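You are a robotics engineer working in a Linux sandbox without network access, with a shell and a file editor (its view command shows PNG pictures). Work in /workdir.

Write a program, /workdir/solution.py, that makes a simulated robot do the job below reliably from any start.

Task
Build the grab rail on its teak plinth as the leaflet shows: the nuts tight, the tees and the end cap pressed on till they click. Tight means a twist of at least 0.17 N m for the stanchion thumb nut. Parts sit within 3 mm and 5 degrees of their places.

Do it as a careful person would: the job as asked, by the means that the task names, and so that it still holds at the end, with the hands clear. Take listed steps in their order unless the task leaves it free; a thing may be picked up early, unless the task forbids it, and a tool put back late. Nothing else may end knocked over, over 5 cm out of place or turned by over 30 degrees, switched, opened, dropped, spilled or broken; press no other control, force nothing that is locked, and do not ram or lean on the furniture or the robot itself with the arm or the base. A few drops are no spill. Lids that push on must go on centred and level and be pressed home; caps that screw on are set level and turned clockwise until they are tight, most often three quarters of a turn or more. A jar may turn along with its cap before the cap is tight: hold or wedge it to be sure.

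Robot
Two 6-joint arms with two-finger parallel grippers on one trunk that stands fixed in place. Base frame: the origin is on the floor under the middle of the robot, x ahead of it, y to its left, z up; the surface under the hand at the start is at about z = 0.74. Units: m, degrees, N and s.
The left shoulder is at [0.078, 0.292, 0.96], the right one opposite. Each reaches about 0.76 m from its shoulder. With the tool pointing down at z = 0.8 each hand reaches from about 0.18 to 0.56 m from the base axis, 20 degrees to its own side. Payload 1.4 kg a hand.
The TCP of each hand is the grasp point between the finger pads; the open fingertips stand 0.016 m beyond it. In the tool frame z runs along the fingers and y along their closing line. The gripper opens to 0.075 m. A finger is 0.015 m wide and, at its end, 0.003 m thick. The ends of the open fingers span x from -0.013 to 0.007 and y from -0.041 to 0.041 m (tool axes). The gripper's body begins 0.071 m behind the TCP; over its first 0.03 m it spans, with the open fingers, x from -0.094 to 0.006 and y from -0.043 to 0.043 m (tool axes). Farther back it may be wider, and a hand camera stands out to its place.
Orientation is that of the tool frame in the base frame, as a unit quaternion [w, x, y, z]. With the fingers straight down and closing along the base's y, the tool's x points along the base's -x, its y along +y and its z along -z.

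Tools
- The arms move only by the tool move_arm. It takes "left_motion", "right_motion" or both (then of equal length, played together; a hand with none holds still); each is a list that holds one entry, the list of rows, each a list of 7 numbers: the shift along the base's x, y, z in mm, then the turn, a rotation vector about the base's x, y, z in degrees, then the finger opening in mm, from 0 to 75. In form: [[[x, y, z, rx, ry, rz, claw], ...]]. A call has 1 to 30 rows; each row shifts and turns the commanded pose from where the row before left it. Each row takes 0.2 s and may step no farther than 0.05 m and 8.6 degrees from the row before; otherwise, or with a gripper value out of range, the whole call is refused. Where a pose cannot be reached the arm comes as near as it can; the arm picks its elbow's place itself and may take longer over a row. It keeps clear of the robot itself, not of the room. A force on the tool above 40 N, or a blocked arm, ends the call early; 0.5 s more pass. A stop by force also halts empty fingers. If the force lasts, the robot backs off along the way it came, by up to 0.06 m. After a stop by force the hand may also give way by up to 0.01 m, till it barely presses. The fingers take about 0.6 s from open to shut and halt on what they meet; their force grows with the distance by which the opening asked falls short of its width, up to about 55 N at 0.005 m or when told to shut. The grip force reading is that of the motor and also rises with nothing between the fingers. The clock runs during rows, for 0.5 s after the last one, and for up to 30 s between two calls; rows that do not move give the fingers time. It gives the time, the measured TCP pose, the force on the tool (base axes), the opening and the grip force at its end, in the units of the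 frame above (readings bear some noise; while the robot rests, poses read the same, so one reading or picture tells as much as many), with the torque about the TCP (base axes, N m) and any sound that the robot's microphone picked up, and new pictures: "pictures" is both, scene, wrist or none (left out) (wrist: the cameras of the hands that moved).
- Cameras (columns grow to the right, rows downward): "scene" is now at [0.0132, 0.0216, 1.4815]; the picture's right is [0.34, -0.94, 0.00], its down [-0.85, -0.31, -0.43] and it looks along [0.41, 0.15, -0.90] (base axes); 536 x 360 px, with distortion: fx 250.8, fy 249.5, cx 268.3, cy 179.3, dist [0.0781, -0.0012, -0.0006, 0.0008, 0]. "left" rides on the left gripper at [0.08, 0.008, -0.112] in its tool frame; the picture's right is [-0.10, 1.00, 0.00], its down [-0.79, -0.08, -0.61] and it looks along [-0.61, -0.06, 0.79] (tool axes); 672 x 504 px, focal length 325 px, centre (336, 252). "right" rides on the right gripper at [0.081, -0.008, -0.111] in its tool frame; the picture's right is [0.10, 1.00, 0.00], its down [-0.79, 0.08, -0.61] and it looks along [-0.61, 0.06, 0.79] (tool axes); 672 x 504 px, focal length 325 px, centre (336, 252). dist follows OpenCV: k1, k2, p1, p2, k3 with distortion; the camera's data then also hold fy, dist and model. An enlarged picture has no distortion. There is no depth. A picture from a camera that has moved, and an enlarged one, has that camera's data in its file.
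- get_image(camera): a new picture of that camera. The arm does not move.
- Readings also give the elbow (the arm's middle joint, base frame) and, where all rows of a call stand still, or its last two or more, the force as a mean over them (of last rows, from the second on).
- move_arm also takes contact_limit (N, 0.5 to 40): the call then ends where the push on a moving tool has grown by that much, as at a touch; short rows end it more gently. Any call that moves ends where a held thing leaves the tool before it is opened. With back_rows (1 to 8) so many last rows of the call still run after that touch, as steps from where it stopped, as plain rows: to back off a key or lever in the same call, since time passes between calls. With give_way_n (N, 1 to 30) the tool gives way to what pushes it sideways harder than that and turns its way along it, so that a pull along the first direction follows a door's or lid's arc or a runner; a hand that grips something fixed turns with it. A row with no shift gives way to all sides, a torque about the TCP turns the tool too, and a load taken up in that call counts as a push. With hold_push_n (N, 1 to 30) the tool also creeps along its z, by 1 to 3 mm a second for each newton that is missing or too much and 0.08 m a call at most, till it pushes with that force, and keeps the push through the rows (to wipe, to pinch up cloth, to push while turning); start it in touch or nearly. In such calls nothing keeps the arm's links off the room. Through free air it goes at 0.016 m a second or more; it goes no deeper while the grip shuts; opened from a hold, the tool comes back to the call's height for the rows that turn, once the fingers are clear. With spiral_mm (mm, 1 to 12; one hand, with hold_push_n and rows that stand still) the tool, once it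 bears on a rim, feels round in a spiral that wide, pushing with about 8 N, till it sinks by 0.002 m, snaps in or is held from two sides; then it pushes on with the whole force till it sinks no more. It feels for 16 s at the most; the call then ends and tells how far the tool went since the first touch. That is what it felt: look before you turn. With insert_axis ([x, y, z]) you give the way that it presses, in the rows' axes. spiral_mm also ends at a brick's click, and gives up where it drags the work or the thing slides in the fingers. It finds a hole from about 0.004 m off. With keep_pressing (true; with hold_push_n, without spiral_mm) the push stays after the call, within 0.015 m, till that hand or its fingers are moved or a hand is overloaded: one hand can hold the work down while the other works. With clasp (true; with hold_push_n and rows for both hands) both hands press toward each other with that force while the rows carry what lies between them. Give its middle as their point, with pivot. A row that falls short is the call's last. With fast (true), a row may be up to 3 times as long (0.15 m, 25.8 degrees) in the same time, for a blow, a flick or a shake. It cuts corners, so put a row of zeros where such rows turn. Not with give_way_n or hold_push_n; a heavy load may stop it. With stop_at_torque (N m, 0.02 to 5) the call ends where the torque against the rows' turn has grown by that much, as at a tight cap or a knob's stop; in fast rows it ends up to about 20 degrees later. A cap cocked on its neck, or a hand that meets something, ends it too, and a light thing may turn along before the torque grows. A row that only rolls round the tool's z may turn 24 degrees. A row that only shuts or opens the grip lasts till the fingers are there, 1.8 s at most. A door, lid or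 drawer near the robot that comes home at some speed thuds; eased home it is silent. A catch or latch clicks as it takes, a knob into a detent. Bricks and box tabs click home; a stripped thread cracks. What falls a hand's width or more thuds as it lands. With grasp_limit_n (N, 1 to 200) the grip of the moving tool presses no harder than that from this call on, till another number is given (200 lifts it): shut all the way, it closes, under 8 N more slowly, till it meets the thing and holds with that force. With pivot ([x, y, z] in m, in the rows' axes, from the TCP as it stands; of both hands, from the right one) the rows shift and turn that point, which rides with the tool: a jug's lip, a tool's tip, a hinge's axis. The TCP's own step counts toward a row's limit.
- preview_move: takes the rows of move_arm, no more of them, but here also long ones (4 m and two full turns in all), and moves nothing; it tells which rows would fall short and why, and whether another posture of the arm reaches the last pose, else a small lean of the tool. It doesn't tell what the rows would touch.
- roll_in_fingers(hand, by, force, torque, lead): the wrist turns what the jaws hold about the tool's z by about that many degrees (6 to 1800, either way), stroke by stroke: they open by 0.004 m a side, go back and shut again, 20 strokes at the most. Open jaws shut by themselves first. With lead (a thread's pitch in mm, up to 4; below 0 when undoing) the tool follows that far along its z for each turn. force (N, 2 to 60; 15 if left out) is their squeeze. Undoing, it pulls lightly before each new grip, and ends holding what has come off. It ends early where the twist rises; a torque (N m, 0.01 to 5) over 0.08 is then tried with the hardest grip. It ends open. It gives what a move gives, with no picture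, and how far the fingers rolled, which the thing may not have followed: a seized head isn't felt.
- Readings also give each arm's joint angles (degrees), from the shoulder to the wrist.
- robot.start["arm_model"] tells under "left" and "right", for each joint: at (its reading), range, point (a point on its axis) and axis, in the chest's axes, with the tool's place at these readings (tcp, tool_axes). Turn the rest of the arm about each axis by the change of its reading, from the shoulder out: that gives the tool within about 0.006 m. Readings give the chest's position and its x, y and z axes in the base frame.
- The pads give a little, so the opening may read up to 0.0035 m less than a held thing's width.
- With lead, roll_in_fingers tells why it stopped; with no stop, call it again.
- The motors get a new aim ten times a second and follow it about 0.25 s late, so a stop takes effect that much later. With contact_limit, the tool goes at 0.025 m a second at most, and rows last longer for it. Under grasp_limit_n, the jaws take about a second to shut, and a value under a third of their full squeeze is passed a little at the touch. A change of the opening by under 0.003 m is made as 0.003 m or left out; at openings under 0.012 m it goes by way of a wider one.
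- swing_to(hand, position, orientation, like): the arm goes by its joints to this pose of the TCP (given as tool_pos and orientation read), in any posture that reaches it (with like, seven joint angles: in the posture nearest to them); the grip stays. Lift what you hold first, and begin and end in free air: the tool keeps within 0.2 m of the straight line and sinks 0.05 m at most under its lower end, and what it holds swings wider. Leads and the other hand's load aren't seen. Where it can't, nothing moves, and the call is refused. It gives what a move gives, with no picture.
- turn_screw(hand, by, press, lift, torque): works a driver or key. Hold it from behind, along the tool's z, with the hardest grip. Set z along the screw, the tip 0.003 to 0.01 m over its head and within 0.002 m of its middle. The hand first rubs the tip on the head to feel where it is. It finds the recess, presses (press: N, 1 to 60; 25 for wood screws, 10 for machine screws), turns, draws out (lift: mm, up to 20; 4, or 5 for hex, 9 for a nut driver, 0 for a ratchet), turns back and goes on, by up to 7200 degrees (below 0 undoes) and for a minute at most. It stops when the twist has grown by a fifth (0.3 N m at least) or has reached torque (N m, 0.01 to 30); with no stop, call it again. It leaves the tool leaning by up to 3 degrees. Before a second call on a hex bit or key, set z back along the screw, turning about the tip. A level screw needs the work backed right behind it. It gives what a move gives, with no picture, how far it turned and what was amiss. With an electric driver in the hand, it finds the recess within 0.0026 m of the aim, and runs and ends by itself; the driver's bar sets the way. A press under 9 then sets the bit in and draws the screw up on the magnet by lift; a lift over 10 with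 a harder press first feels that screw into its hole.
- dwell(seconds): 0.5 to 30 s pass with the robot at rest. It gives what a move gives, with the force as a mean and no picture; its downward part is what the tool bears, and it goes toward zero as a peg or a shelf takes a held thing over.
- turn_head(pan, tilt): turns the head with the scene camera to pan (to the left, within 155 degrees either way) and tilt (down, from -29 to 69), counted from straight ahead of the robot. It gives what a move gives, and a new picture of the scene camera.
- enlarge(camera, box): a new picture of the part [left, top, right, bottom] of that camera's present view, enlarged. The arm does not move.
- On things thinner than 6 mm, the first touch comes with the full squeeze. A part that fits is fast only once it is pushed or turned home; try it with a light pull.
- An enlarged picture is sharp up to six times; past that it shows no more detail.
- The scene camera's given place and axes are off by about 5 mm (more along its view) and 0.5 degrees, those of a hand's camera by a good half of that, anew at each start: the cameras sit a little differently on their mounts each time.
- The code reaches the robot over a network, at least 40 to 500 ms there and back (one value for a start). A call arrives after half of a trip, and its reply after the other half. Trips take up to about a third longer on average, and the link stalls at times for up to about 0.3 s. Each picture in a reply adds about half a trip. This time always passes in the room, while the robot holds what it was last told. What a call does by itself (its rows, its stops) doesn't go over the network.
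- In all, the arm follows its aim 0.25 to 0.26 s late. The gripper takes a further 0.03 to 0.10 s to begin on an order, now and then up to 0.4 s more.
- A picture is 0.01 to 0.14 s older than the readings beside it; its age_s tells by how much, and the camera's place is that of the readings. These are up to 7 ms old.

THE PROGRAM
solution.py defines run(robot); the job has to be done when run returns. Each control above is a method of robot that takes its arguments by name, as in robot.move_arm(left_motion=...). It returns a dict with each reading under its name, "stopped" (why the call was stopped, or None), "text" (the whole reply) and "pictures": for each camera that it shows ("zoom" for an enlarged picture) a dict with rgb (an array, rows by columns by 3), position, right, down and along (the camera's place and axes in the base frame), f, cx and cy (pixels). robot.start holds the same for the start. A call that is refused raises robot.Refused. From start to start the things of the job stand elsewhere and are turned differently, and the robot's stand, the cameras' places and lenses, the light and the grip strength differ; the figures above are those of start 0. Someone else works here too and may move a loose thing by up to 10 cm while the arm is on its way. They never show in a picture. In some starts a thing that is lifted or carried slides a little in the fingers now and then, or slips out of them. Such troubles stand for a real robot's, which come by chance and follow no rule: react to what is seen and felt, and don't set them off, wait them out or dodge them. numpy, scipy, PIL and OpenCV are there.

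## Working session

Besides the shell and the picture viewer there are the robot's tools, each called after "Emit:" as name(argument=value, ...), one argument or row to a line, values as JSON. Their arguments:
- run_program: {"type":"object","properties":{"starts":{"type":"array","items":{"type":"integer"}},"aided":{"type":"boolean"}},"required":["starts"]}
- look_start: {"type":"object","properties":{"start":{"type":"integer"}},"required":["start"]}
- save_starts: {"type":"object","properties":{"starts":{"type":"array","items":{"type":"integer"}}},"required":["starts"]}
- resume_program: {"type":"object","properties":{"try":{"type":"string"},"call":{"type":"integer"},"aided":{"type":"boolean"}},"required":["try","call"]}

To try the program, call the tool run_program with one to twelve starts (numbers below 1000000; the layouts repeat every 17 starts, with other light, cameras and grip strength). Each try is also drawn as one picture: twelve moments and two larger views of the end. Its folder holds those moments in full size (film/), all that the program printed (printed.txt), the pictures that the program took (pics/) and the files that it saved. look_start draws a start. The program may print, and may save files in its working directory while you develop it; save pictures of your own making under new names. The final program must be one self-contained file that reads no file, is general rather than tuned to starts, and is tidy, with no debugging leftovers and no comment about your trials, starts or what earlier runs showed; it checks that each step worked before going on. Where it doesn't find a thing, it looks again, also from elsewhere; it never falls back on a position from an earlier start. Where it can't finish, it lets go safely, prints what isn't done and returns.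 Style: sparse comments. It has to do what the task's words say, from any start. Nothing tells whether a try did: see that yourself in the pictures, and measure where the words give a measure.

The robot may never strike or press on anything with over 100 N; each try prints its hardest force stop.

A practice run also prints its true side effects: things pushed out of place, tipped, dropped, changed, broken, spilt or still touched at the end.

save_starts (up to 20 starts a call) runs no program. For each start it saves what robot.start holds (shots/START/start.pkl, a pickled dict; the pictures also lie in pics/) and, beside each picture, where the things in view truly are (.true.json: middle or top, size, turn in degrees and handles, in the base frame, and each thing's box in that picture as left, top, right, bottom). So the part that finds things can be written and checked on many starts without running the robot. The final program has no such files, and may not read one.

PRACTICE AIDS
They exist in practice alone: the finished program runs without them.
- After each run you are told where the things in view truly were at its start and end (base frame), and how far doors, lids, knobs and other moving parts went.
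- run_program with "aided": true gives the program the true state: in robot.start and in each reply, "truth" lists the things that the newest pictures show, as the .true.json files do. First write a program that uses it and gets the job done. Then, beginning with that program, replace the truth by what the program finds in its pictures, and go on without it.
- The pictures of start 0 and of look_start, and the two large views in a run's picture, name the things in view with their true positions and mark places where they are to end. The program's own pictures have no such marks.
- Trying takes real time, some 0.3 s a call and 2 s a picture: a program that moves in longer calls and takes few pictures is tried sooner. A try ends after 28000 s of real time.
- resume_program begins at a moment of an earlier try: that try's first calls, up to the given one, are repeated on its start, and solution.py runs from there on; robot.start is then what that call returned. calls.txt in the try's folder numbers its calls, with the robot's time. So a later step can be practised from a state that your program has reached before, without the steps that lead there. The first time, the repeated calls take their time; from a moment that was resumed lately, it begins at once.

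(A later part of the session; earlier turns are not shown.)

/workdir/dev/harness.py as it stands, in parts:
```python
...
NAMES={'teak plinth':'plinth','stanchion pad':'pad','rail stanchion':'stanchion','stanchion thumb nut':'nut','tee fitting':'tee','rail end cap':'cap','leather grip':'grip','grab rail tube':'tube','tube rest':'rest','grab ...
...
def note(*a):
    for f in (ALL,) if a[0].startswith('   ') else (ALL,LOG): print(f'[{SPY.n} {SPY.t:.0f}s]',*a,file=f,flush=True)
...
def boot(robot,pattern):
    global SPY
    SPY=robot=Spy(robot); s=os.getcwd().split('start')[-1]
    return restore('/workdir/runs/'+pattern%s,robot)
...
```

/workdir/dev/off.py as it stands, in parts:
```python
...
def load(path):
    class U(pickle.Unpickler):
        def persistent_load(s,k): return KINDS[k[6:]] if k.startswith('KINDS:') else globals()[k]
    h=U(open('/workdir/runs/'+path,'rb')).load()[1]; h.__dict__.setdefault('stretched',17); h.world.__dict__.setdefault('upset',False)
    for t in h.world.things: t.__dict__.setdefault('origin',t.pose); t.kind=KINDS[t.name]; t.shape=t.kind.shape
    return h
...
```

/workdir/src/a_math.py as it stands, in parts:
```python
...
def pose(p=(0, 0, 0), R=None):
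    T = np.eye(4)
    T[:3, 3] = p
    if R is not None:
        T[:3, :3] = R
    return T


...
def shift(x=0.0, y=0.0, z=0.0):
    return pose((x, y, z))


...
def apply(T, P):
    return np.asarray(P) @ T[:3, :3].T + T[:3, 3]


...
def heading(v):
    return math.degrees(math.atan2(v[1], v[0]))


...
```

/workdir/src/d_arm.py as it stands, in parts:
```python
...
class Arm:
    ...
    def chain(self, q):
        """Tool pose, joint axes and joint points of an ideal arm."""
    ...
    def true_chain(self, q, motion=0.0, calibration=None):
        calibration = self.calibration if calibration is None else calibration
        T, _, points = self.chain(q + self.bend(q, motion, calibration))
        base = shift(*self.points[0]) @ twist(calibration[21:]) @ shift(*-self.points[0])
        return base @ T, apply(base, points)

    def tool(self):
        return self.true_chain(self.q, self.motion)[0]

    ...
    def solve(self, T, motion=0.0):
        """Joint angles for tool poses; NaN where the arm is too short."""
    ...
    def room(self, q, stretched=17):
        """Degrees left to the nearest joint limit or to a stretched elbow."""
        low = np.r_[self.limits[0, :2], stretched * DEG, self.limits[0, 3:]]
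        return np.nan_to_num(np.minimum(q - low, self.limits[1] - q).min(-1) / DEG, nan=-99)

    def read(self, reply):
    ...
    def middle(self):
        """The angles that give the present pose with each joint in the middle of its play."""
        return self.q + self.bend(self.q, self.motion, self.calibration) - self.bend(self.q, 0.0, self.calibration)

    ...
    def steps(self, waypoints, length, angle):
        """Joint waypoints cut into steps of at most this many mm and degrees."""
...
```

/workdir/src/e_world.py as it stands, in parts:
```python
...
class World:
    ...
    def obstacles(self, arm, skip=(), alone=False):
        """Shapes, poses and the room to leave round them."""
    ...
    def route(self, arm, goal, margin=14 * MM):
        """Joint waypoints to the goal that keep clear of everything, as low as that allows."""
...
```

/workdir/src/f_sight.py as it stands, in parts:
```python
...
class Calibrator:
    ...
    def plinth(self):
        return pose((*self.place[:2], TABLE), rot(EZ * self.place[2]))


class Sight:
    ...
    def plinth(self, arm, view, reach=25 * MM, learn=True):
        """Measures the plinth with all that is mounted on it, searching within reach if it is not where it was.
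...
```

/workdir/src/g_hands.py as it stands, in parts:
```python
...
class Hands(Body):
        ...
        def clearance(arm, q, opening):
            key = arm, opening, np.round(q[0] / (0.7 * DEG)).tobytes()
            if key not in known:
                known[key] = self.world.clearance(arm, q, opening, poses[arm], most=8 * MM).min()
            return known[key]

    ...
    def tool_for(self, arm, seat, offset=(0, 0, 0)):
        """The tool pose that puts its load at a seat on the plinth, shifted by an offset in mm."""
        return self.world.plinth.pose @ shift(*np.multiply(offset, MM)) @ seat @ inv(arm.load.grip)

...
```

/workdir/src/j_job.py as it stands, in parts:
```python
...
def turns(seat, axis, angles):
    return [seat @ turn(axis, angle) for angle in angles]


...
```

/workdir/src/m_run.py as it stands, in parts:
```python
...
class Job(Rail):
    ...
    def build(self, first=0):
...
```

```bash
cd /workdir && ls dev && cat dev/full.py dev/harness.py 2>/dev/null | head -200; cat dev/t.sh dev/n.sh dev/pv.py; cat dev/build.py
```

```text
an2.py
armarm.py
bl.py
build.py
cal.pkl
cal1.py
cal2.py
cal3.py
drift.py
fing.py
fing2.py
fing3.py
full.py
geo1.py
geo2.py
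harness.py
held_t.py
held_t2.py
kin0.py
lay.py
mk.sh
mock.py
mock2.py
n.sh
nut_t.py
off.py
p1.py
p2.py
p3.py
p4.py
p5.py
p6.py
p_survey.py
p_tube.py
pic.sh
probe_base.py
pv.py
reach.py
reach2.py
rest.py
stair.py
sub.py
sv.py
sv2.py
sv3.py
t.sh
t_arm.py
t_arm2.py
t_ik.py
t_survey.py
tee_t.py
util.py
v.py
w1.py
w2.py
w3.py
win.py
win2.py
z1.py
z2.py
z3.py
zo.py
zo2.py
zs.py
import glob,traceback
for _f in sorted(glob.glob('/workdir/src/*.py'))+['/workdir/dev/harness.py']: exec(compile(open(_f).read(),_f,'exec'))
def run(robot):
    global SPY
    SPY=robot=Spy(robot); h=Job(robot)
    h.wake(); h.build()
    note('END',[(t['name'],t['centre'],t['yaw']) for t in robot.truth if t['name'] in NAMES])
# dev only: loaded after the sources; truth-based survey, notes, fit pictures, checkpoints
import pickle,os,time,json,traceback
from PIL import Image
np.set_printoptions(precision=1,suppress=True,linewidth=200)
NAMES={'teak plinth':'plinth','stanchion pad':'pad','rail stanchion':'stanchion','stanchion thumb nut':'nut','tee fitting':'tee','rail end cap':'cap','leather grip':'grip','grab rail tube':'tube','tube rest':'rest','grab rail leaflet':'leaflet'}
def truth_pose(t):
    n=NAMES[t['name']]; c=np.array(t['centre']); sh=KINDS[n].shape
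    if n in('tube','grip'): R=turn(EZ,t['yaw']+180)
    elif n=='tee' and t['tilt']>45: R=turn(EZ,t['yaw']-90)@turn(EY,90)
    else: R=turn(EZ,wrap(t['yaw']+90,180))
    return pose(c-R[:3,:3]@sh.middle,R[:3,:3])
class Spy:
    def __init__(s,r): s.r=r; s.start=r.start; s.Refused=r.Refused; s.n=0; s.t=0; s.truth=[]; s.texts=[]
    def __getattr__(s,k):
        f=getattr(s.r,k)
        def g(**a):
            r=f(**a); s.n+=1; s.t=r.get('time',s.t); s.truth=r.get('truth',s.truth); s.last=r
            extra=[l for l in r['text'].split('\n') if l and not l.startswith(('time','left_','right_','left joints allow','right joints allow','chest','head','picture','stops so far','hardest press'))]
            if extra and k not in('get_image','enlarge'): note('REPLY',k,' | '.join(extra)[:300],'@',[f.name for f in traceback.extract_stack()[-6:-2]] if 'reach' in r['text'] else '')
            return r
        return g
SPY=None; LOG=open('notes.txt','w')
ALL=open('all.txt','w')
def note(*a):
    for f in (ALL,) if a[0].startswith('   ') else (ALL,LOG): print(f'[{SPY.n} {SPY.t:.0f}s]',*a,file=f,flush=True)
_Fit=Fit; os.makedirs('fits',exist_ok=True); _last=[None,None,0]
class Fit(_Fit):
    def __init__(s,view,frame,parts,spread,reaches,blockers=()):
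        super().__init__(view,frame,parts,spread,reaches,blockers)
        if _last[0] is not view: _last[0]=view; _last[1]=view.rgb.astype(np.uint8).copy(); _last[2]=SPY.n
        uv=view.project(apply(s.seen,s.points)); e=s.errors(s.x)
        for p,ee,ww in zip(uv,e,s.weight):
            cv2.circle(_last[1],tuple((p*16).astype(int)),16,(0,255,0) if ww>.3 and abs(ee)<2*s.scale else (255,0,255),-1,cv2.LINE_AA,4)
        Image.fromarray(_last[1]).save(f'fits/{_last[2]:04d}.jpg',quality=88)
        name=[k.name for k in KINDS.values() if k.shape is parts[0][0]]
        note('   fit',*name,'share %.2f n %.0f'%(s.share,s.count),s.x[:3]/MM,s.x[3:]/DEG)
def truth_survey(h):
    r=h.robot.turn_head(pan=5,tilt=58); T={}
    for t in h.robot.start.get('truth',[])+r['truth']: T[t['name'],tuple(np.round(t['centre'],2))]=t
    h.world.things=[Thing(NAMES[t['name']],truth_pose(t)) for t in T.values() if t['name'] in NAMES]
    for t in T.values():
        if t['name'].startswith(('teal','blue')):
            c=np.array(t['centre'])[:2]-(.085*t['name'].startswith('blue'),0); h.world.corner=c-(.07,-.813)
            h.world.clutter=[Shape([Solid(box((c[0]/MM-35,c[0]/MM+205),(c[1]/MM-88,c[1]/MM+88),(740,778)))])]
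    if not h.world.all('rest'): h.world.things.append(Thing('rest',h.world.all('grip')[0].pose@shift(-.029,0,-.029)))
    if not h.world.all('leaflet'): h.world.things.append(Thing('leaflet',h.world.all('rest')[0].pose@shift(.2,.04,0)))
    note('things',[t.name for t in h.world.things],h.world.corner*1e3)
    h.sight.calibrator.forget_place(h.world.plinth.pose,8,1)
def checkpoint(h,name):
    robot,h.robot=h.robot,None
    import copyreg
    ids={id(v):k for k,v in globals().items() if isinstance(v,(Shape,type))}; ids.update({id(v):'KINDS:'+k for k,v in KINDS.items()})
    class P(pickle.Pickler):
        def persistent_id(s,o): return ids.get(id(o))
    P(open(f'ck_{name}.pkl','wb')).dump((SPY.n,h)); h.robot=robot; note('CHECKPOINT',name,SPY.n)
def restore(path,robot):
    class U(pickle.Unpickler):
        def persistent_load(s,k): return KINDS[k[6:]] if k.startswith('KINDS:') else globals()[k]
    n,h=U(open(path,'rb')).load(); h.robot=robot; robot.n=n; return h
def nearest_truth(thing):
    c=[t for t in SPY.truth if NAMES.get(t['name'])==thing.name]
    return min(c,key=lambda t:norm(t['centre']-thing.middle)) if c else None
_measure=Hands.measure
def _m(h,arm,*a,**k):
    v=_measure(h,arm,*a,**k); P=nearest_truth(h.world.plinth)
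    if P:
        ep=h.world.plinth.middle-P['centre']; t=arm.load and nearest_truth(arm.load)
        if t: e=arm.load.middle-t['centre']; note('   TRUTH',arm.name,arm.load.name,'rel',(e-ep)/MM,'plinth',ep/MM,'yaw %.0f'%heading(-arm.tool()[:3,0]))
    return v
Hands.measure=_m
def nut_truth(n):
    t=nearest_truth(n); return t and ('%.1f'%((t['centre'][2]-TABLE)/MM),t['yaw'])
def resurvey(h):
    for a in h.arms: h.park(a)
    r=h.robot.turn_head(pan=5,tilt=58); w=h.world; keep=[t for t in w.things if t.seat is not None or t.name=='plinth']
    new=[Thing(NAMES[t['name']],truth_pose(t)) for t in r['truth'] if t['name'] in NAMES]
    new=[t for t in new if not any(k.name==t.name and norm(k.middle-t.middle)<(.2 if t.name=='plinth' else .015) for k in keep)]
    for n in('rest','leaflet'):
        if not any(t.name==n for t in new): new+=w.all(n)
    w.things=keep+new; note('things',[t.name for t in new])
LAG=open('lag.txt','w')
def lag_log(arm,k): print(arm.name[0],arm.load.name if arm.load else '-',arm.run_ups,*np.round(np.r_[arm.q/DEG,arm.sides,(arm.aim-arm.q)/DEG],3),file=LAG,flush=True)
def boot(robot,pattern):
    global SPY
    SPY=robot=Spy(robot); s=os.getcwd().split('start')[-1]
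    return restore('/workdir/runs/'+pattern%s,robot)
def rel_truth(h,thing):
    t=nearest_truth(thing); P=nearest_truth(h.world.plinth)
    return t and P and ((np.array(t['centre'])-P['centre'])/MM,t['yaw'],t.get('tilt'))
_restore=restore
def restore(path,robot):
    h=_restore(path,robot)
    for a in h.arms: a.__dict__.setdefault('busy',False)
    for t in h.world.all('tee'):
        if t.seat is not None: t.seat[2,3]=RAIL_HEIGHT*MM
    return h

_restore2=restore
def restore(path,robot):
    h=_restore2(path,robot); h.sight.__dict__.setdefault('sights',[EX,EZ]); [a.__dict__.setdefault('weight',0.) for a in h.arms]; return h

def staged(h,steps):
    try:
        for name,f in steps: f(); checkpoint(h,name)
    except BaseException:
        checkpoint(h,'fail'); raise

import traceback
def note_trouble(h,step,e):
    tb=traceback.extract_tb(e.__traceback__)
    note('TROUBLE',step.__name__,type(e).__name__,e,'@','>'.join(f.name for f in tb[1:]), tb[-1].lineno if not isinstance(e,Failed) else '')
_restore3=restore
def restore(path,robot):
    h=_restore3(path,robot); [a.__dict__.setdefault('way_out',EZ) for a in h.arms]
    for t in h.world.things: t.kind=KINDS[t.name]; t.shape=t.kind.shape
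    return h
_restore4=restore
def restore(path,robot):
    h=_restore4(path,robot)
    for a in h.arms:
        if not hasattr(a,'lens'): a.lens=View(pickle.load(open('/workdir/shots/0/start.pkl','rb'))['pictures'][a.name])
    return h
def record_zooms():
    _look=Body.look_at
    def look(h,arm,thing=None,*a):
        v=_look(h,arm,thing,*a)
        if thing is not None and thing.shape.radius<SMALL:
            h.world.settle(); h.target=thing; checkpoint(h,'z%d'%SPY.n); d=dict(vars(v)); d['rgb']=d['rgb'].astype(np.uint8)
            pickle.dump((arm.name,thing.pose,d,[d],nearest_truth(thing),nearest_truth(h.world.plinth)),open('z%d.pkl'%SPY.n,'wb'))
        return v
    Body.look_at=look
_restore5=restore
def restore(path,robot):
    h=_restore5(path,robot); h.world.__dict__.setdefault('skew',np.zeros(3)); return h
_restore6=restore
def restore(path,robot):
    h=_restore6(path,robot); [a.__dict__.setdefault('weight_at',np.zeros(3)) for a in h.arms]; return h
_restore7=restore
def restore(path,robot):
    h=_restore7(path,robot); [a.__dict__.setdefault('drift',np.zeros(6)) for a in h.arms]; return h
_restore8=restore
def restore(path,robot):
    h=_restore8(path,robot); h.__dict__.setdefault('retrying',False); return h
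_restore9=restore
def restore(path,robot):
    h=_restore9(path,robot); h.__dict__.setdefault('stretched',17); h.world.__dict__.setdefault('upset',False)
    for t in h.world.things: t.__dict__.setdefault('origin',t.pose)
    return h
#!/bin/bash
# troubles only
for r in "$@"; do echo "== $r"; W=${W:-210} /workdir/dev/n.sh $r | grep -E 'TROUBLE|REPLY|RESULT' | grep -vE 'torque grew|heard: snap$'; done
#!/bin/bash
# compact notes: dev/n.sh RUN [from] [to]
sed -E 's/ ?\|? ?hardest press of base[^|]*//; s/ ?\|? ?stops so far[^|]*//; s/; the commanded pose[^@]*//' /workdir/runs/$1/notes.txt | grep -vE 'REPLY [a-z_]+ *$|\] stroke ' | awk -v a=${2:-0} -v b=${3:-99999} '{n=substr($1,2)+0; if(n>=a&&n<=b) print}' | cut -c1-${W:-200}
# python3 dev/pv.py RUN scale cols call...   : pictures by call number
exec(open('/workdir/dev/off.py').read())
import os
run=sys.argv[1]; ims=[]
calls=[int(c[0]) for c in (l.split() for l in open(f'/workdir/runs/{run}/calls.txt')) if len(c)>3 and c[3] in('get_image','enlarge','turn_head')]
want=[]
for a in sys.argv[4:]:
    f=a.startswith('f'); a=a.lstrip('f'); lo,hi=(a.split('-')+[a])[:2]; want+=[(c,f) for c in calls if int(lo)<=c<=int(hi)]
for c,f in want:
    p=f'/workdir/runs/{run}/fits/{c:04d}.jpg'
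    im=np.array(Image.open(p)) if f and os.path.exists(p) else view_of(run,c).rgb.astype(np.uint8).copy()
    im=cv2.resize(im,(672,504)) if im.shape[0]>520 else im
    cv2.putText(im,str(c),(8,30),0,1,(255,0,0),2); ims.append(im)
sheet2(ims,int(sys.argv[3]),float(sys.argv[2]))
# builds the final program: python3 dev/build.py [out]
import glob,re,sys,ast
src=''.join(open(f).read() for f in sorted(glob.glob('/workdir/src/*.py')))
lines=[l for l in src.split('\n') if not re.match(r'\s*(if [^:]+: )?(note|lag_log|checkpoint|note_trouble)\(',l)]
src='\n'.join(lines)
src=re.sub(r'except Exception as trouble:\n(\s+if done ==)',r'except Exception:\n\1',src)
ast.parse(src)
assert not re.search(r'\b(note|nut_truth|truth|checkpoint|SPY)\b',src)
open(sys.argv[1] if sys.argv[1:] else '/workdir/solution.py','w').write(src)
print(len(lines),'lines, longest',max(map(len,lines)))
```

```bash
cd /workdir && dev/t.sh 068_start{208,209,210,211,212,213,214,215,216,202,206} | cut -c1-220; cat dev/off.py
```

```text
== 068_start208
[16 33s] REPLY move_arm left hand out of reach, approached as far as the arm can: row 7 (row 7: the arm would meet the robot's body; short by 0.005 m and 5.0 degrees) @ ['overlook', 'take_view', 'travel', 'foll
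[627 1204s] REPLY move_arm heard: snap @ 
[669 1280s] REPLY move_arm heard: snap @ 
[792 1490s] REPLY move_arm heard: snap @ 
[816 1534s] RESULT 0.875 [   0.1 -125.3  111.9]
[826 1554s] TROUBLE finish Failed the tube and its cap are not home @ finish 
[909 1702s] RESULT 1.875 [  -0.2 -123.5  112.2]
[909 1702s] TROUBLE finish Failed the grip has slid off the middle @ finish 
[961 1791s] RESULT 2.875 [  -0.1 -122.9  111.9]
[961 1791s] TROUBLE finish Failed the grip has slid off the middle @ finish 
[1012 1880s] RESULT 2.625 [  -0.  -123.3  112.3]
[1012 1880s] TROUBLE finish Failed the grip has slid off the middle @ finish 
[1076 1994s] RESULT 1.0 [   0.  -125.   111.4]
== 068_start209
[151 256s] TROUBLE fasten Missing the nut is not in the fingers as it should be @ fasten>set_nut>enter>line_up>_m>measure 
[164 280s] REPLY move_arm stopped in row 11 (left hand): the force on the tool changed by as much as was asked@ 
[555 1098s] REPLY move_arm heard: snap @ 
[595 1182s] TROUBLE set_tee Missing the plinth is not where it was @ set_tee>enter>_m>measure 
[608 1207s] REPLY move_arm stopped in row 9 (right hand): the force on the tool changed by as much as was asked@ 
[632 1250s] REPLY move_arm heard: thud | stopped in row 6 (left hand): the held thing left the tool@ 
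[632 1250s] TROUBLE set_tee Stopped stopped in row 6 (left hand): the held thing left the tool@ set_tee>bring>travel>follow>play 
[658 1299s] REPLY move_arm heard: thud | stopped in row 5 (left hand): the held thing left the tool@ 
[658 1299s] TROUBLE set_tee Stopped stopped in row 5 (left hand): the held thing left the tool@ set_tee>bring>fetch>put_down>travel>follow>play 
[684 1344s] TROUBLE set_tee Missing no tee is to be seen @ set_tee>bring 
[707 1385s] TROUBLE set_tee Missing no tee is to be seen @ set_tee>bring 
[730 1426s] TROUBLE set_tee Missing no tee is to be seen @ set_tee>bring 
== 068_start210
[120 213s] TROUBLE lay Missing the stanchion is not where it was @ lay>bring>fetch>approach 
[666 1223s] REPLY move_arm heard: snap @ 
[719 1326s] REPLY move_arm heard: snap @ 
[835 1514s] REPLY move_arm heard: snap @ 
[861 1560s] RESULT -0.25 [  -0.1 -123.5  112.2]
== 068_start211
[483 986s] REPLY move_arm heard: snap @ 
[527 1060s] REPLY move_arm heard: snap @ 
[652 1258s] REPLY move_arm heard: snap @ 
[676 1304s] RESULT -0.125 [   0.1 -125.7  112.3]
[686 1323s] TROUBLE finish Failed the tube and its cap are not home @ finish 
[704 1344s] RESULT -0.125 [   0.1 -125.8  112.4]
[714 1362s] TROUBLE finish Failed the tube and its cap are not home @ finish 
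[732 1382s] RESULT -0.125 [   0.1 -125.7  112.3]
[742 1401s] TROUBLE finish Failed the tube and its cap are not home @ finish 
[760 1422s] RESULT -0.125 [   0.1 -125.7  112.3]
[770 1440s] TROUBLE finish Failed the tube and its cap are not home @ finish 
[788 1461s] RESULT 0.0 [   0.1 -125.7  112.2]
[798 1480s] TROUBLE finish Failed the tube and its cap are not home @ finish 
[816 1500s] RESULT -0.125 [   0.1 -125.7  112.2]
[826 1518s] TROUBLE finish Failed the tube and its cap are not home @ finish 
== 068_start212
[488 937s] REPLY move_arm heard: snap @ 
[527 1002s] REPLY move_arm heard: snap @ 
[658 1207s] REPLY move_arm heard: snap @ 
[682 1251s] RESULT -0.125 [  -0.  -123.7  112.5]
== 068_start213
[150 268s] REPLY move_arm stopped in row 6 (right hand): the force on the tool passed its limit at 40 N (the readings are from after the stop)@ 
[150 268s] TROUBLE lay Stopped stopped in row 6 (right hand): the force on the tool passed its limit at 40 N (the readings are from after the stop)@ lay>bring>travel>follow>play 
[165 298s] REPLY move_arm stopped in row 4 (right hand): the force on the tool changed by as much as was asked@ 
[672 1297s] REPLY move_arm heard: snap @ 
[688 1330s] REPLY move_arm right hand out of reach, approached as far as the arm can: row 4 (row 4: the arm would meet the robot's body; short by 0.008 m and 0.0 degrees) @ ['put_down', 'withdraw', 'rise', 'gli
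[690 1334s] REPLY move_arm stopped in row 3 (right hand): the force on the tool passed its limit at 56 N (the readings are from after the stop) (hand on the robot's body)@ 
[690 1334s] TROUBLE set_tee Stopped stopped in row 3 (right hand): the force on the tool passed its limit at 56 N (the readings are from after the stop) (hand on the robot's body)@ set_tee>bring>fetch>approach>
[695 1339s] REPLY move_arm right hand out of reach, approached as far as the arm can: row 1 (row 1: the arm would meet the robot's body; short by 0.01 m and 1.0 degrees) @ ['recover', 'recover', 'rise', 'glide'
[696 1340s] TROUBLE set_tee Stopped the right arm did not get there @ recover>recover>rise>glide>play 
[699 1343s] REPLY move_arm right hand out of reach, approached as far as the arm can: row 1 (row 1: the arm would meet the robot's body; short by 0.013 m and 1.0 degrees) @ ['recover', 'recover', 'rise', 'follo
[700 1344s] TROUBLE set_tee Stopped the right arm did not get there @ recover>recover>rise>follow>play 
[703 1346s] REPLY move_arm right hand out of reach, approached as far as the arm can: row 1 (row 1: the arm would meet the robot's body; short by 0.013 m and 1.0 degrees) @ ['recover', 'recover', 'rise', 'follo
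[704 1347s] TROUBLE set_tee Stopped the right arm did not get there @ recover>recover>rise>follow>play 
[707 1350s] REPLY move_arm right hand out of reach, approached as far as the arm can: row 1 (row 1: the arm would meet the robot's body; short by 0.012 m and 1.0 degrees) @ ['recover', 'recover', 'rise', 'follo
[708 1351s] TROUBLE set_tee Stopped the right arm did not get there @ recover>recover>rise>follow>play 
[711 1353s] REPLY move_arm right hand out of reach, approached as far as the arm can: row 1 (row 1: the arm would meet the robot's body; short by 0.013 m and 1.0 degrees) @ ['recover', 'recover', 'rise', 'follo
[712 1354s] TROUBLE set_tee Stopped the right arm did not get there @ recover>recover>rise>follow>play 
[715 1357s] REPLY move_arm right hand out of reach, approached as far as the arm can: row 1 (row 1: the arm would meet the robot's body; short by 0.011 m and 1.0 degrees) @ ['recover', 'recover', 'rise', 'follo
[719 1360s] REPLY move_arm right hand out of reach, approached as far as the arm can: row 1 (row 1: the arm would meet the robot's body; short by 0.013 m and 1.0 degrees) @ ['recover', 'recover', 'rise', 'follo
== 068_start214
[67 126s] TROUBLE lay Missing the pad is not where it was @ lay>bring>fetch>pick 
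[463 1017s] TROUBLE set_tee Missing the tee is not where it was @ set_tee>bring>fetch>approach 
[483 1051s] TROUBLE set_tee Failed the left arm cannot reach @ set_tee>bring>fetch>pick>run_up 
[484 1055s] REPLY move_arm left hand out of reach, approached as far as the arm can: row 1 (row 1: the arm can't take that pose from this posture; short by 0.0 m and 6.0 degrees) @ ['attempt', 'recover', 'recov
[485 1056s] TROUBLE set_tee Stopped the left arm did not get there @ recover>recover>set_claw>play 
[503 1087s] TROUBLE set_tee Missing the tee is not where it was @ set_tee>bring>fetch>approach 
[552 1170s] REPLY move_arm heard: snap @ 
[552 1170s] TROUBLE set_tee Failed a tee does not click @ set_tee 
[555 1177s] REPLY move_arm stopped in row 15 (left hand): the arm was blocked@ 
[555 1177s] TROUBLE set_tee Stopped stopped in row 15 (left hand): the arm was blocked@ recover>recover>survey>park>travel>follow>play 
[556 1178s] REPLY swing_to stopped (left hand): the arm was blocked (arm near the robot's body)@ 
[560 1183s] REPLY move_arm left hand out of reach, approached as far as the arm can: row 1 (row 1: the arm would meet the robot's body; short by 0.004 m and 0.0 degrees) @ ['survey', 'park', 'travel', 'follow']
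[564 1190s] REPLY move_arm heard: pop | stopped in row 11 (left hand): the arm was blocked@ 
[565 1192s] REPLY move_arm heard: thud, thud, thud @ 
== 068_start215
[411 725s] TROUBLE fasten Missing the nut is not where it was @ fasten>set_nut>bring>fetch>pick 
[692 1238s] REPLY move_arm heard: snap @ 
[715 1275s] REPLY move_arm heard: snap @ 
[848 1494s] REPLY move_arm heard: snap @ 
[873 1539s] RESULT 1.75 [  -0.  -122.5  111.7]
[873 1539s] TROUBLE finish Failed the grip has slid off the middle @ finish 
[928 1629s] RESULT 3.5 [  -0.1 -120.6  112.5]
[928 1629s] TROUBLE finish Failed the grip has slid off the middle @ finish 
[979 1717s] RESULT 2.375 [   0.2 -122.7  112.2]
[979 1717s] TROUBLE finish Failed the grip has slid off the middle @ finish 
[1031 1806s] RESULT 3.0 [   0.1 -122.1  111.8]
[1031 1806s] TROUBLE finish Failed the grip has slid off the middle @ finish 
[1083 1896s] RESULT 1.0 [  -0.  -123.3  112.2]
== 068_start216
[218 487s] REPLY move_arm stopped in row 1 (left hand): the held thing left the tool@ 
[218 487s] TROUBLE fasten Stopped stopped in row 1 (left hand): the held thing left the tool@ fasten>set_nut>bring>travel>follow>play 
[523 1222s] REPLY move_arm heard: snap @ 
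[564 1306s] REPLY move_arm heard: snap @ 
[701 1585s] REPLY move_arm heard: snap @ 
[725 1636s] RESULT 0.0 [  -0.1 -123.5  112.5]
== 068_start202
[517 1075s] REPLY move_arm heard: snap @ 
[562 1158s] REPLY move_arm heard: snap @ 
[731 1478s] REPLY move_arm heard: snap @ 
[756 1525s] RESULT 0.375 [   0.1 -124.9  111.8]
== 068_start206
[132 230s] REPLY move_arm stopped in row 4 (left hand): the held thing left the tool@ 
[132 230s] TROUBLE lay Stopped stopped in row 4 (left hand): the held thing left the tool@ lay>bring>travel>follow>play 
[181 311s] TROUBLE lay Missing no stanchion is to be seen @ lay>bring 
[204 357s] TROUBLE lay Missing no stanchion is to be seen @ lay>bring 
[226 404s] TROUBLE lay Missing no stanchion is to be seen @ lay>bring 
[248 450s] TROUBLE lay Missing no stanchion is to be seen @ lay>bring 
[270 495s] TROUBLE lay Missing no stanchion is to be seen @ lay>bring 
[292 539s] TROUBLE lay Missing no stanchion is to be seen @ lay>bring 
# offline world from a saved start
exec(open('/workdir/dev/v.py').read())
sys.path.insert(0,'/workdir/dev'); from lay import things as lay_things
_h=open('/workdir/dev/harness.py').read(); exec(_h[_h.index('NAMES='):_h.index('class Spy')])
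def note(*a): pass
def lag_log(*a): pass
class Dummy:
    def __init__(s,st): s.start=st
def offline(s):
    st=pickle.load(open(f'/workdir/shots/{s}/start.pkl','rb')); h=Hands(Dummy(st))
    T={}
    for k in (s,s+17):
        for t in lay_things(k): T[t['name'],tuple(np.round(t['centre'],2))]=t
    h.world.things=[Thing(NAMES[t['name']],truth_pose(t)) for t in T.values() if t['name'] in NAMES]
    for t in T.values():
        if t['name'].startswith(('teal','blue')):
            c=np.array(t['centre'])[:2]-(.085*t['name'].startswith('blue'),0); h.world.corner=c-(.07,-.813)
            h.world.clutter=[Shape([Solid(box((c[0]/MM-35,c[0]/MM+205),(c[1]/MM-88,c[1]/MM+88),(740,778)))])]
    if not h.world.all('rest'): h.world.things.append(Thing('rest',h.world.all('grip')[0].pose@shift(-.029,0,-.029)))
    if not h.world.all('leaflet'): h.world.things.append(Thing('leaflet',h.world.all('rest')[0].pose@shift(.2,.04,0)))
    for a in h.arms: a.q=PARK.copy(); a.aim=PARK.copy(); a.width=75
    return h
def mount(h,names):
    for name,z in (('pad',23),('stanchion',31),('tee',RAIL_HEIGHT)):
        if name in names:
            h.world.things=[t for t in h.world.things if t.name!=name]
            for side in SIDES:
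                t=Thing(name,FLAT); t.seat=shift(0,side*.1,z*MM); h.world.things.append(t)
    h.world.settle()
def load(path):
    class U(pickle.Unpickler):
        def persistent_load(s,k): return KINDS[k[6:]] if k.startswith('KINDS:') else globals()[k]
    h=U(open('/workdir/runs/'+path,'rb')).load()[1]; h.__dict__.setdefault('stretched',17); h.world.__dict__.setdefault('upset',False)
    for t in h.world.things: t.__dict__.setdefault('origin',t.pose); t.kind=KINDS[t.name]; t.shape=t.kind.shape
    return h
def built(s,names=('pad','stanchion','tee')):
    h=offline(s); h.__class__=Job; w=h.world
    if w.plinth.pose[0,3]<.29:
        dx=min(.298,w.all('rest')[0].pose[0,3]-.052-.072+.03)-w.plinth.pose[0,3]; w.plinth.pose=pose((w.plinth.pose[0,3]+dx,w.plinth.pose[1,3],TABLE))
        for n in('rest','tube','grip'): w.all(n)[0].pose[0,3]+=.02
    w.all('leaflet')[0].pose=pose((w.corner[0]+.47,w.plinth.pose[1,3]+.0,TABLE))
    w.things=[t for t in w.things if t.name!='nut']
    mount(h,names); return h
def replay(h,run,pic):
    """Puts the arm where a saved picture was taken; gives its view."""
    j=json.load(open(f'/workdir/runs/{run}/pics/{pic}.json')); j['rgb']=np.array(Image.open(f'/workdir/runs/{run}/pics/{pic}.png').convert('RGB')); v=View(j)
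    a=h.left if 'left' in pic else h.right; c=a.calibration; a.calibration=c*0; a.q=a.solve(v.pose@inv(a.mount)); a.calibration=c; a.motion=np.zeros(6); v.pose=a.camera(); return a,v
def pic_of(run,call):
    calls=[l.split() for l in open(f'/workdir/runs/{run}/calls.txt')]; calls=[int(c[0]) for c in calls if len(c)>3 and c[3] in('get_image','enlarge','turn_head')]
    files=sorted((f.split('/')[-1][:-4] for f in glob.glob(f'/workdir/runs/{run}/pics/*.png')),key=lambda f:int(f.split('_')[0]))
    return files[len(files)-len(calls)+calls.index(call)]
def view_of(run,call):
    pic=pic_of(run,call); j=json.load(open(f'/workdir/runs/{run}/pics/{pic}.json')); j['rgb']=np.array(Image.open(f'/workdir/runs/{run}/pics/{pic}.png').convert('RGB')); return View(j)
def crop(v,box,s,fits=()):
    im=cv2.resize(v.rgb.astype(np.uint8)[box[1]:box[3],box[0]:box[2]],None,fx=s,fy=s,interpolation=cv2.INTER_CUBIC)
    for fit in fits:
        uv=v.project(apply(fit.seen,fit.points)); e=fit.errors(fit.x)
        for p,ee,ww in zip(uv,e,fit.weight):
            cv2.circle(im,tuple((((p-box[:2]+.5)*s-.5)*16).astype(int)),28,(0,255,0) if ww>.3 and abs(ee)<2*fit.scale else (255,0,255),-1,cv2.LINE_AA,4)
    return im
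def sheet2(ims,cols,scale=1):
    h=max(i.shape[0] for i in ims); w=max(i.shape[1] for i in ims); S=np.zeros((h*-(-len(ims)//cols),w*cols,3),np.uint8)
    for k,i in enumerate(ims): S[k//cols*h:k//cols*h+i.shape[0],k%cols*w:k%cols*w+i.shape[1]]=i
    Image.fromarray(cv2.resize(S,None,fx=scale,fy=scale,interpolation=cv2.INTER_AREA)).save('/workdir/pics/m.png')
def arm_view(h,run,c,name,width=50):
    v=view_of(run,c); a=h.left if name=='left' else h.right; cal=a.calibration; a.calibration=cal*0; a.q=a.solve(v.pose@inv(a.mount)); a.calibration=cal; a.motion=np.zeros(6); v.pose=a.camera(); a.width=width
    return a,v
```

```bash
cd /workdir && W=230 dev/n.sh 068_start213 128 170; grep -nE '^ *(14[0-9]|15[0-2]) ' runs/068_start213/calls.txt | cut -c1-200; W=230 dev/n.sh 068_start213 668 694; python3 dev/pv.py 068_start213 0.6 3 140-149 676-692
```

```text
[130 234s] line_up 0 [ 1.8  1.1 15.3  1.8  0.9 18.3] [-1.2  1.7  0.1]
[132 237s] line_up 1 [ 2.5  0.7 17.6  2.5  0.8 18.3] [-0.1  0.4 -0. ]
[134 239s] line_up 2 [ 1.1 -0.3 18.   1.1 -0.  18.5] [-0.1  0.3 -0.2]
[136 242s] ENTRY stanchion 15 5.5 [ 0.7  1.4 -0.6]
[140 246s] LEFT stanchion [ 0.6 -0.1  0.6 -0.7 -0.5  0. ]
[140 246s] CHECKPOINT 5 140
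[147 264s] pick stanchion [-1.3  0.   0.5] [0.2 0.4 2.9] [ 41.1  11.5 141.1  30.6  90.4 -28.6]
[150 268s] REPLY move_arm stopped in row 6 (right hand): the force on the tool passed its limit at 40 N (the readings are from after the stop)@ 
[150 268s] TROUBLE lay Stopped stopped in row 6 (right hand): the force on the tool passed its limit at 40 N (the readings are from after the stop)@ lay>bring>travel>follow>play 
[162 278s] survey [('plinth', 299, 72, 766), ('tube', 401, 85, 763), ('grip', 458, 76, 769), ('rest', 431, 76, 755), ('nut', 555, -172, 747), ('nut', 438, -186, 747), ('nut', 442, 266, 747), ('nut', 541, 366, 747), ('tee', 330, -1
[165 298s] REPLY move_arm stopped in row 4 (right hand): the force on the tool changed by as much as was asked@ 
140:140 246.5 s get_image
141:141 251.1 s move_arm
142:142 255.5 s move_arm
143:143 255.6 s get_image
144:144 259.0 s move_arm
145:145 259.2 s get_image
146:146 261.7 s move_arm
147:147 264.2 s move_arm
148:148 265.4 s move_arm
149:149 266.4 s move_arm
150:150 268.2 s move_arm
151:151 269.1 s swing_to
152:152 270.2 s move_arm
[668 1290s] ENTRY tee 19.799999999999997 12.6 [-0.5  1.   2.5]
[670 1293s] press 0.25 [(array([-1.5,  1.7, 11.4]), array([ 0.9,  1.1,  1. ,  0.6, -0.3,  0.1]))] 
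[671 1295s] press 0.38 [(array([-0.8, -0.1, 14.1]), array([ 0.7,  1.2,  0.1,  0.6, -0.2,  0.1]))] 
[672 1297s] REPLY move_arm heard: snap @ 
[672 1297s] press 0.50 [(array([ 0.7,  0.3, 16.8]), array([ 0.5,  1.7, -4.3,  0.8, -0. ,  0.1]))] heard: snap
[675 1301s] CHECKPOINT 11 675
[681 1316s] pick tee [-1.   0.7 -0.2] [-0.2 -0.5  3.3] [12.5 49.2 94.9 56.8 82.3 21.9]
[688 1330s] REPLY move_arm right hand out of reach, approached as far as the arm can: row 4 (row 4: the arm would meet the robot's body; short by 0.008 m and 0.0 degrees) @ ['put_down', 'withdraw', 'rise', 'glide']
[690 1334s] REPLY move_arm stopped in row 3 (right hand): the force on the tool passed its limit at 56 N (the readings are from after the stop) (hand on the robot's body)@ 
[690 1334s] TROUBLE set_tee Stopped stopped in row 3 (right hand): the force on the tool passed its limit at 56 N (the readings are from after the stop) (hand on the robot's body)@ set_tee>bring>fetch>approach>travel>follow>play 
```

View /workdir/pics/m.png

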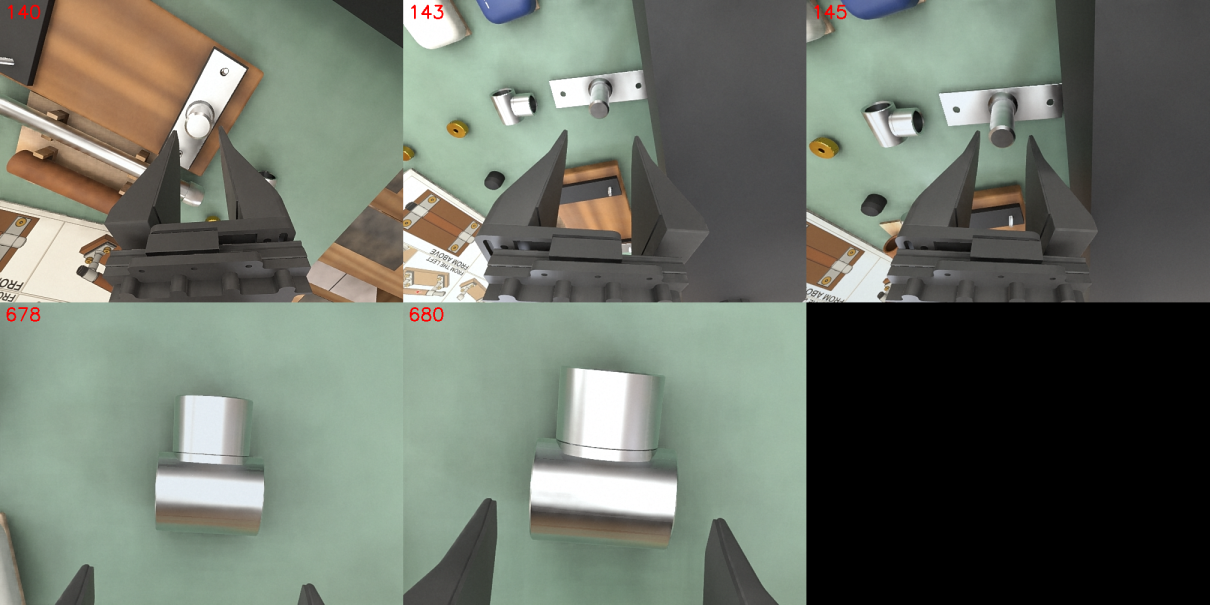

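```bash
cd /workdir && ls runs/068_start213 | head -40; grep -n '^\[1[45][0-9] \|^\[16[0-5] ' runs/068_start213/all.txt | cut -c1-260 | grep -v ' fit ' ; head -c 1500 runs/068_start213/printed.txt
```

```text
all.txt
calls.txt
ck_1.pkl
ck_10.pkl
ck_11.pkl
ck_2.pkl
ck_3.pkl
ck_4.pkl
ck_5.pkl
ck_6.pkl
ck_7.pkl
ck_8.pkl
ck_9.pkl
film
film.png
fits
lag.txt
notes.txt
pics
printed.txt
solution.py
459:[140 246s] LEFT stanchion [ 0.6 -0.1  0.6 -0.7 -0.5  0. ]
460:[140 246s] CHECKPOINT 5 140
464:[143 256s]    ways stanchion [0.82]
465:[144 259s]    run 1 [-0.9 -0.9 -0.8] [  5. -40.  11.  25.   1.  -4.]
469:[145 259s]    ways stanchion [0.75]
470:[146 262s]    run 2 [-0.1 -0.3 -0.5] [ 24.   8. -20. -22.  25.  15.]
471:[147 264s] pick stanchion [-1.3  0.   0.5] [0.2 0.4 2.9] [ 41.1  11.5 141.1  30.6  90.4 -28.6]
472:[150 268s] REPLY move_arm stopped in row 6 (right hand): the force on the tool passed its limit at 40 N (the readings are from after the stop); the commanded pose is now the measured one @ 
473:[150 268s] TROUBLE lay Stopped stopped in row 6 (right hand): the force on the tool passed its limit at 40 N (the readings are from after the stop); the commanded pose is now the measured one @ lay>bring>travel>follow>play 
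477:[162 278s]    part plinth [0.7354223529884735]
499:[162 278s]    part tube [np.float64(0.45), np.float64(0.3), np.float64(0.02), np.float64(0.01), np.float64(0.01), np.float64(0.0)]
500:[162 278s]    part head [np.float64(0.40185949446141034), np.float64(0.09637719735331919)]
513:[162 278s]    part grip [np.float64(0.7), np.float64(0.43), np.float64(0.35), np.float64(0.2)]
523:[162 278s]    part stanchion [np.float64(0.19), np.float64(0.05)]
536:[162 278s]    part stanchion [np.float64(0.1), np.float64(0.08), np.float64(0.07), np.float64(0.05)]
543:[162 278s]    part nut [np.float64(0.86), np.float64(0.8), np.float64(0.78), np.float64(0.75), np.float64(0.26), np.float64(0.17)]
589:[162 278s]    part tee [np.float64(0.54), np.float64(0.46), np.float64(0.3), np.float64(0.24), np.float64(0.24), np.float64(0.24), np.float64(0.14), np.float64(0.11), np.float64(0.1), np.float64(0.09), np.float64(0.07), np.float64(0.06), np.float64(0.04), 
595:[162 278s]    part cap [np.float64(0.69), np.float64(0.68), np.float64(0.61)]
596:[162 278s] survey [('plinth', 299, 72, 766), ('tube', 401, 85, 763), ('grip', 458, 76, 769), ('rest', 431, 76, 755), ('nut', 555, -172, 747), ('nut', 438, -186, 747), ('nut', 442, 266, 747), ('nut', 541, 366, 747), ('tee', 330, -198, 755), ('tee', 357, 294
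625:[165 298s] REPLY move_arm stopped in row 4 (right hand): the force on the tool changed by as much as was asked; the commanded pose now lies on the row's line, as far along as the tool got @ 
Stopped at the right tee: the right arm did not get there. Not done: the right tee, the grip and the tube, the end cap, centring the grip
While letting go: the right arm did not get there
While letting go: the right arm did not get there
```

```bash
cd /workdir && cat > dev/x1.py <<'EOF'
exec(open('/workdir/dev/off.py').read())
np.set_printoptions(precision=1,suppress=True,linewidth=200)
h=load('068_start213/ck_5.pkl'); w=h.world; a=h.right
st=[t for t in w.all('stanchion') if t.seat is None][0]
print('stanchion',st.pose[:3,3]/MM,heading(st.pose[:3,0]), 'plinth',w.plinth.pose[:3,3]/MM, 'corner',w.corner)
h.left.q=PARK.copy(); h.left.aim=PARK.copy()
a.q=np.array([41.1,11.5,141.1,30.6,90.4,-28.6])*DEG; a.motion=np.zeros(6); a.width=21
print('tool',a.tool()[:3,3]/MM,a.tool()[:3,2], 'read',a.chain(a.q)[0][:3,3]/MM)
st.grip=inv(a.tool())@st.pose; a.load=st
a.q=a.solve(shift(z=.022)@a.tool())
for seat in turns(shift(0,-.1,PAD_TOP*MM),EZ,(0,180)):
    g=a.solve(h.tool_for(a,seat,EZ*35)); print('goal',g/DEG)
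    if a.room(g)<1: continue
    r=w.route(a,g); print([np.round(x/DEG) for x in r])
    path=a.steps([a.middle(),*r],42,7)
    for q in path:
        T=a.true_chain(q)[0]; R=a.chain(q)[0]
        P=apply(T@st.grip,st.shape.skin)
        print(np.round(q/DEG),T[:3,3]/MM,'load minx %.0f maxz %.0f minz %.0f'%(P[:,0].min()/MM,P[:,2].max()/MM,P[:,2].min()/MM),'clr',w.clearance(a,q,21,w.obstacles(a),(st.shape,st.grip))/MM, 'plate',w.clearance(a,q,21,[(ROBOT_PLATE,FLAT,0)],(st.shape,st.grip))/MM)
print(a.calibration[:6]/DEG)
EOF
python3 dev/x1.py
```

```text
stanchion [ 218.2 -179.6  740. ] 170.53381658462033 plinth [299.5  78.6 740.4] corner [0.1 0.5]
tool [ 222.  -181.3  789.8] [ 0. -0. -1.] read [ 215.4 -194.1  791.1]
goal [ 44.1  18.4 112.6  51.9  89.1 145.4]
goal [ 50.6  34.2  88.7  60.   90.2 -28.1]
[array([ 41.,   1., 134.,  49.,  90., -29.]), array([ 51.,  34.,  89.,  60.,  90., -28.])]
[ 41.   4. 137.  43.  90. -29.] [ 222.7 -180.6  833.5] load minx 153 maxz 850 minz 784 clr [14.9] plate [17.4]
[ 41.   1. 134.  49.  90. -29.] [ 221.9 -181.4  855.8] load minx 152 maxz 872 minz 806 clr [14.1] plate [20.1]
[ 43.   7. 125.  51.  90. -29.] [ 243.6 -150.6  862.6] load minx 174 maxz 879 minz 813 clr [30.] plate [30.]
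[ 45.  14. 116.  53.  90. -28.] [ 262.8 -118.9  865.9] load minx 193 maxz 882 minz 816 clr [30.] plate [30.]
[ 47.  21. 107.  55.  90. -28.] [279.2 -86.7 865.8] load minx 210 maxz 882 minz 816 clr [30.] plate [30.]
[ 49.  27.  98.  58.  90. -28.] [292.7 -54.5 862.4] load minx 224 maxz 879 minz 812 clr [26.6] plate [30.]
[ 51.  34.  89.  60.  90. -28.] [303.  -22.8 855.8] load minx 235 maxz 872 minz 806 clr [20.] plate [30.]
[ 1.3 -0.4 -0.3 -3.  -0.1 -0.3]
```

```bash
cd /workdir && cp -r src bak/src_13 && python3 - <<'EOF'
s=open('dev/harness.py').read()
s=s.replace("""            return r
        return g
SPY=None""","""            if k in('move_arm','swing_to'):
                for n in('left','right'):
                    if n+'_motion' in a or a.get('hand')==n: print(s.n,n[0],r[n+'_joint angles'],r[n+'_tool_pos'],r[n+'_ft_force'],r[n+'_width'],'ROWS',len(a.get(n+'_motion',[[]])[0]),a.get(n+'_motion') if r.get('stopped') or 'reach' in r['text'] else '',file=MOVES,flush=True)
            return r
        return g
MOVES=open('moves.txt','w')
SPY=None""")
open('dev/harness.py','w').write(s)
EOF
cat > dev/res.sh <<'EOF'
#!/bin/bash
# dev/res.sh RUNPREFIX K [LAST]  : solution.py resumes from checkpoint K, does steps K+1..LAST
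cat > /workdir/solution.py <<EOT
import glob,traceback
for _f in sorted(glob.glob('/workdir/src/*.py'))+['/workdir/dev/harness.py']: exec(compile(open(_f).read(),_f,'exec'))
def run(robot):
    h=boot(robot,'$1_start%s/ck_$2.pkl')
    steps=h.steps()[:${3:-99}]; h.steps=lambda: steps
    globals()['_ck']=checkpoint
    def ck(h,k):
        s=h.__dict__.pop('steps'); _ck(h,k); h.steps=s
    globals()['checkpoint']=ck
    h.build($2)
    note('END',[(t['name'],t['centre'],t['yaw']) for t in h.robot.truth if t['name'] in NAMES])
EOT
grep -h "CHECKPOINT $2 " /workdir/runs/$1_start*/notes.txt /dev/null -H | sed 's|/workdir/runs/||'
EOF
chmod +x dev/res.sh; dev/res.sh 068 5 6
```

```text
068_start202/notes.txt:[106 178s] CHECKPOINT 5 106
068_start206/notes.txt:[181 311s] CHECKPOINT 5 181
068_start208/notes.txt:[140 249s] CHECKPOINT 5 140
068_start209/notes.txt:[109 188s] CHECKPOINT 5 109
068_start210/notes.txt:[154 264s] CHECKPOINT 5 154
068_start211/notes.txt:[109 178s] CHECKPOINT 5 109
068_start212/notes.txt:[102 167s] CHECKPOINT 5 102
068_start213/notes.txt:[140 246s] CHECKPOINT 5 140
068_start214/notes.txt:[126 225s] CHECKPOINT 5 126
068_start215/notes.txt:[129 219s] CHECKPOINT 5 129
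068_start216/notes.txt:[105 216s] CHECKPOINT 5 105
```

Emit:
resume_program(
  try="068_start213",
  call=140,
  aided=true,
)

```text
start 213: the program ran to its end; ended at 292 s after 26 calls; force stops 0; side effects: none; picture: runs/071_start213/film.png
truly, at the start (base frame, m): teak plinth middle [0.258, 0.073, 0.763], turned -91.0 degrees; stanchion pad middle [0.235, 0.267, 0.744], turned -79.0 degrees; rail stanchion middle [0.206, 0.356, 0.773], turned -106.0 degrees; stanchion pad middle [0.282, -0.112, 0.744], turned -84.0 degrees; rail stanchion middle [0.216, -0.185, 0.773], turned -99.0 degrees; leather grip middle [0.441, 0.075, 0.769], turned -180.0 degrees; grab rail tube middle [0.383, 0.083, 0.764], turned -180.0 degrees; tee fitting middle [0.356, 0.292, 0.755], turned 107.0 degrees; tee fitting middle [0.329, -0.199, 0.755], turned 80.0 degrees; stanchion thumb nut middle [0.439, 0.263, 0.747], turned 10.0 degrees; stanchion thumb nut middle [0.538, 0.361, 0.747], turned 97.0 degrees; stanchion thumb nut middle [0.434, -0.187, 0.747], turned 34.0 degrees; stanchion thumb nut middle [0.552, -0.173, 0.747], turned -100.0 degrees; rail end cap middle [0.445, -0.08, 0.753], turned -33.0 degrees; tube rest middle [0.412, 0.075, 0.755], turned -90.0 degrees; blue vinyl bolster middle [0.275, -0.368, 0.759], turned 0.0 degrees
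truly, at the end (base frame, m): teak plinth middle [0.297, 0.071, 0.763], turned -92.0 degrees; stanchion pad middle [0.3, 0.17, 0.767], turned -92.0 degrees; rail stanchion middle [0.301, 0.17, 0.804], turned -92.0 degrees; stanchion pad middle [0.294, -0.029, 0.767], turned -92.0 degrees; rail stanchion middle [0.295, -0.029, 0.804], turned -91.0 degrees; leather grip middle [0.456, 0.074, 0.769], turned 180.0 degrees; grab rail tube middle [0.398, 0.083, 0.764], turned 180.0 degrees; tee fitting middle [0.356, 0.292, 0.755], turned 107.0 degrees; stanchion thumb nut middle [0.439, 0.263, 0.747], turned 10.0 degrees; stanchion thumb nut middle [0.538, 0.361, 0.747], turned 97.0 degrees; rail end cap middle [0.445, -0.08, 0.753], turned -33.0 degrees; tube rest middle [0.427, 0.074, 0.755], turned -90.0 degrees; grab rail leaflet middle [0.626, 0.085, 0.873], turned -78.0 degrees; blue vinyl bolster middle [0.275, -0.368, 0.759], turned 0.0 degrees; white vinyl pleat middle [0.36, -0.368, 0.756], turned 0.0 degrees; teal vinyl pleat middle [0.19, -0.368, 0.756], turned 0.0 degrees
The grab rail is built.
```

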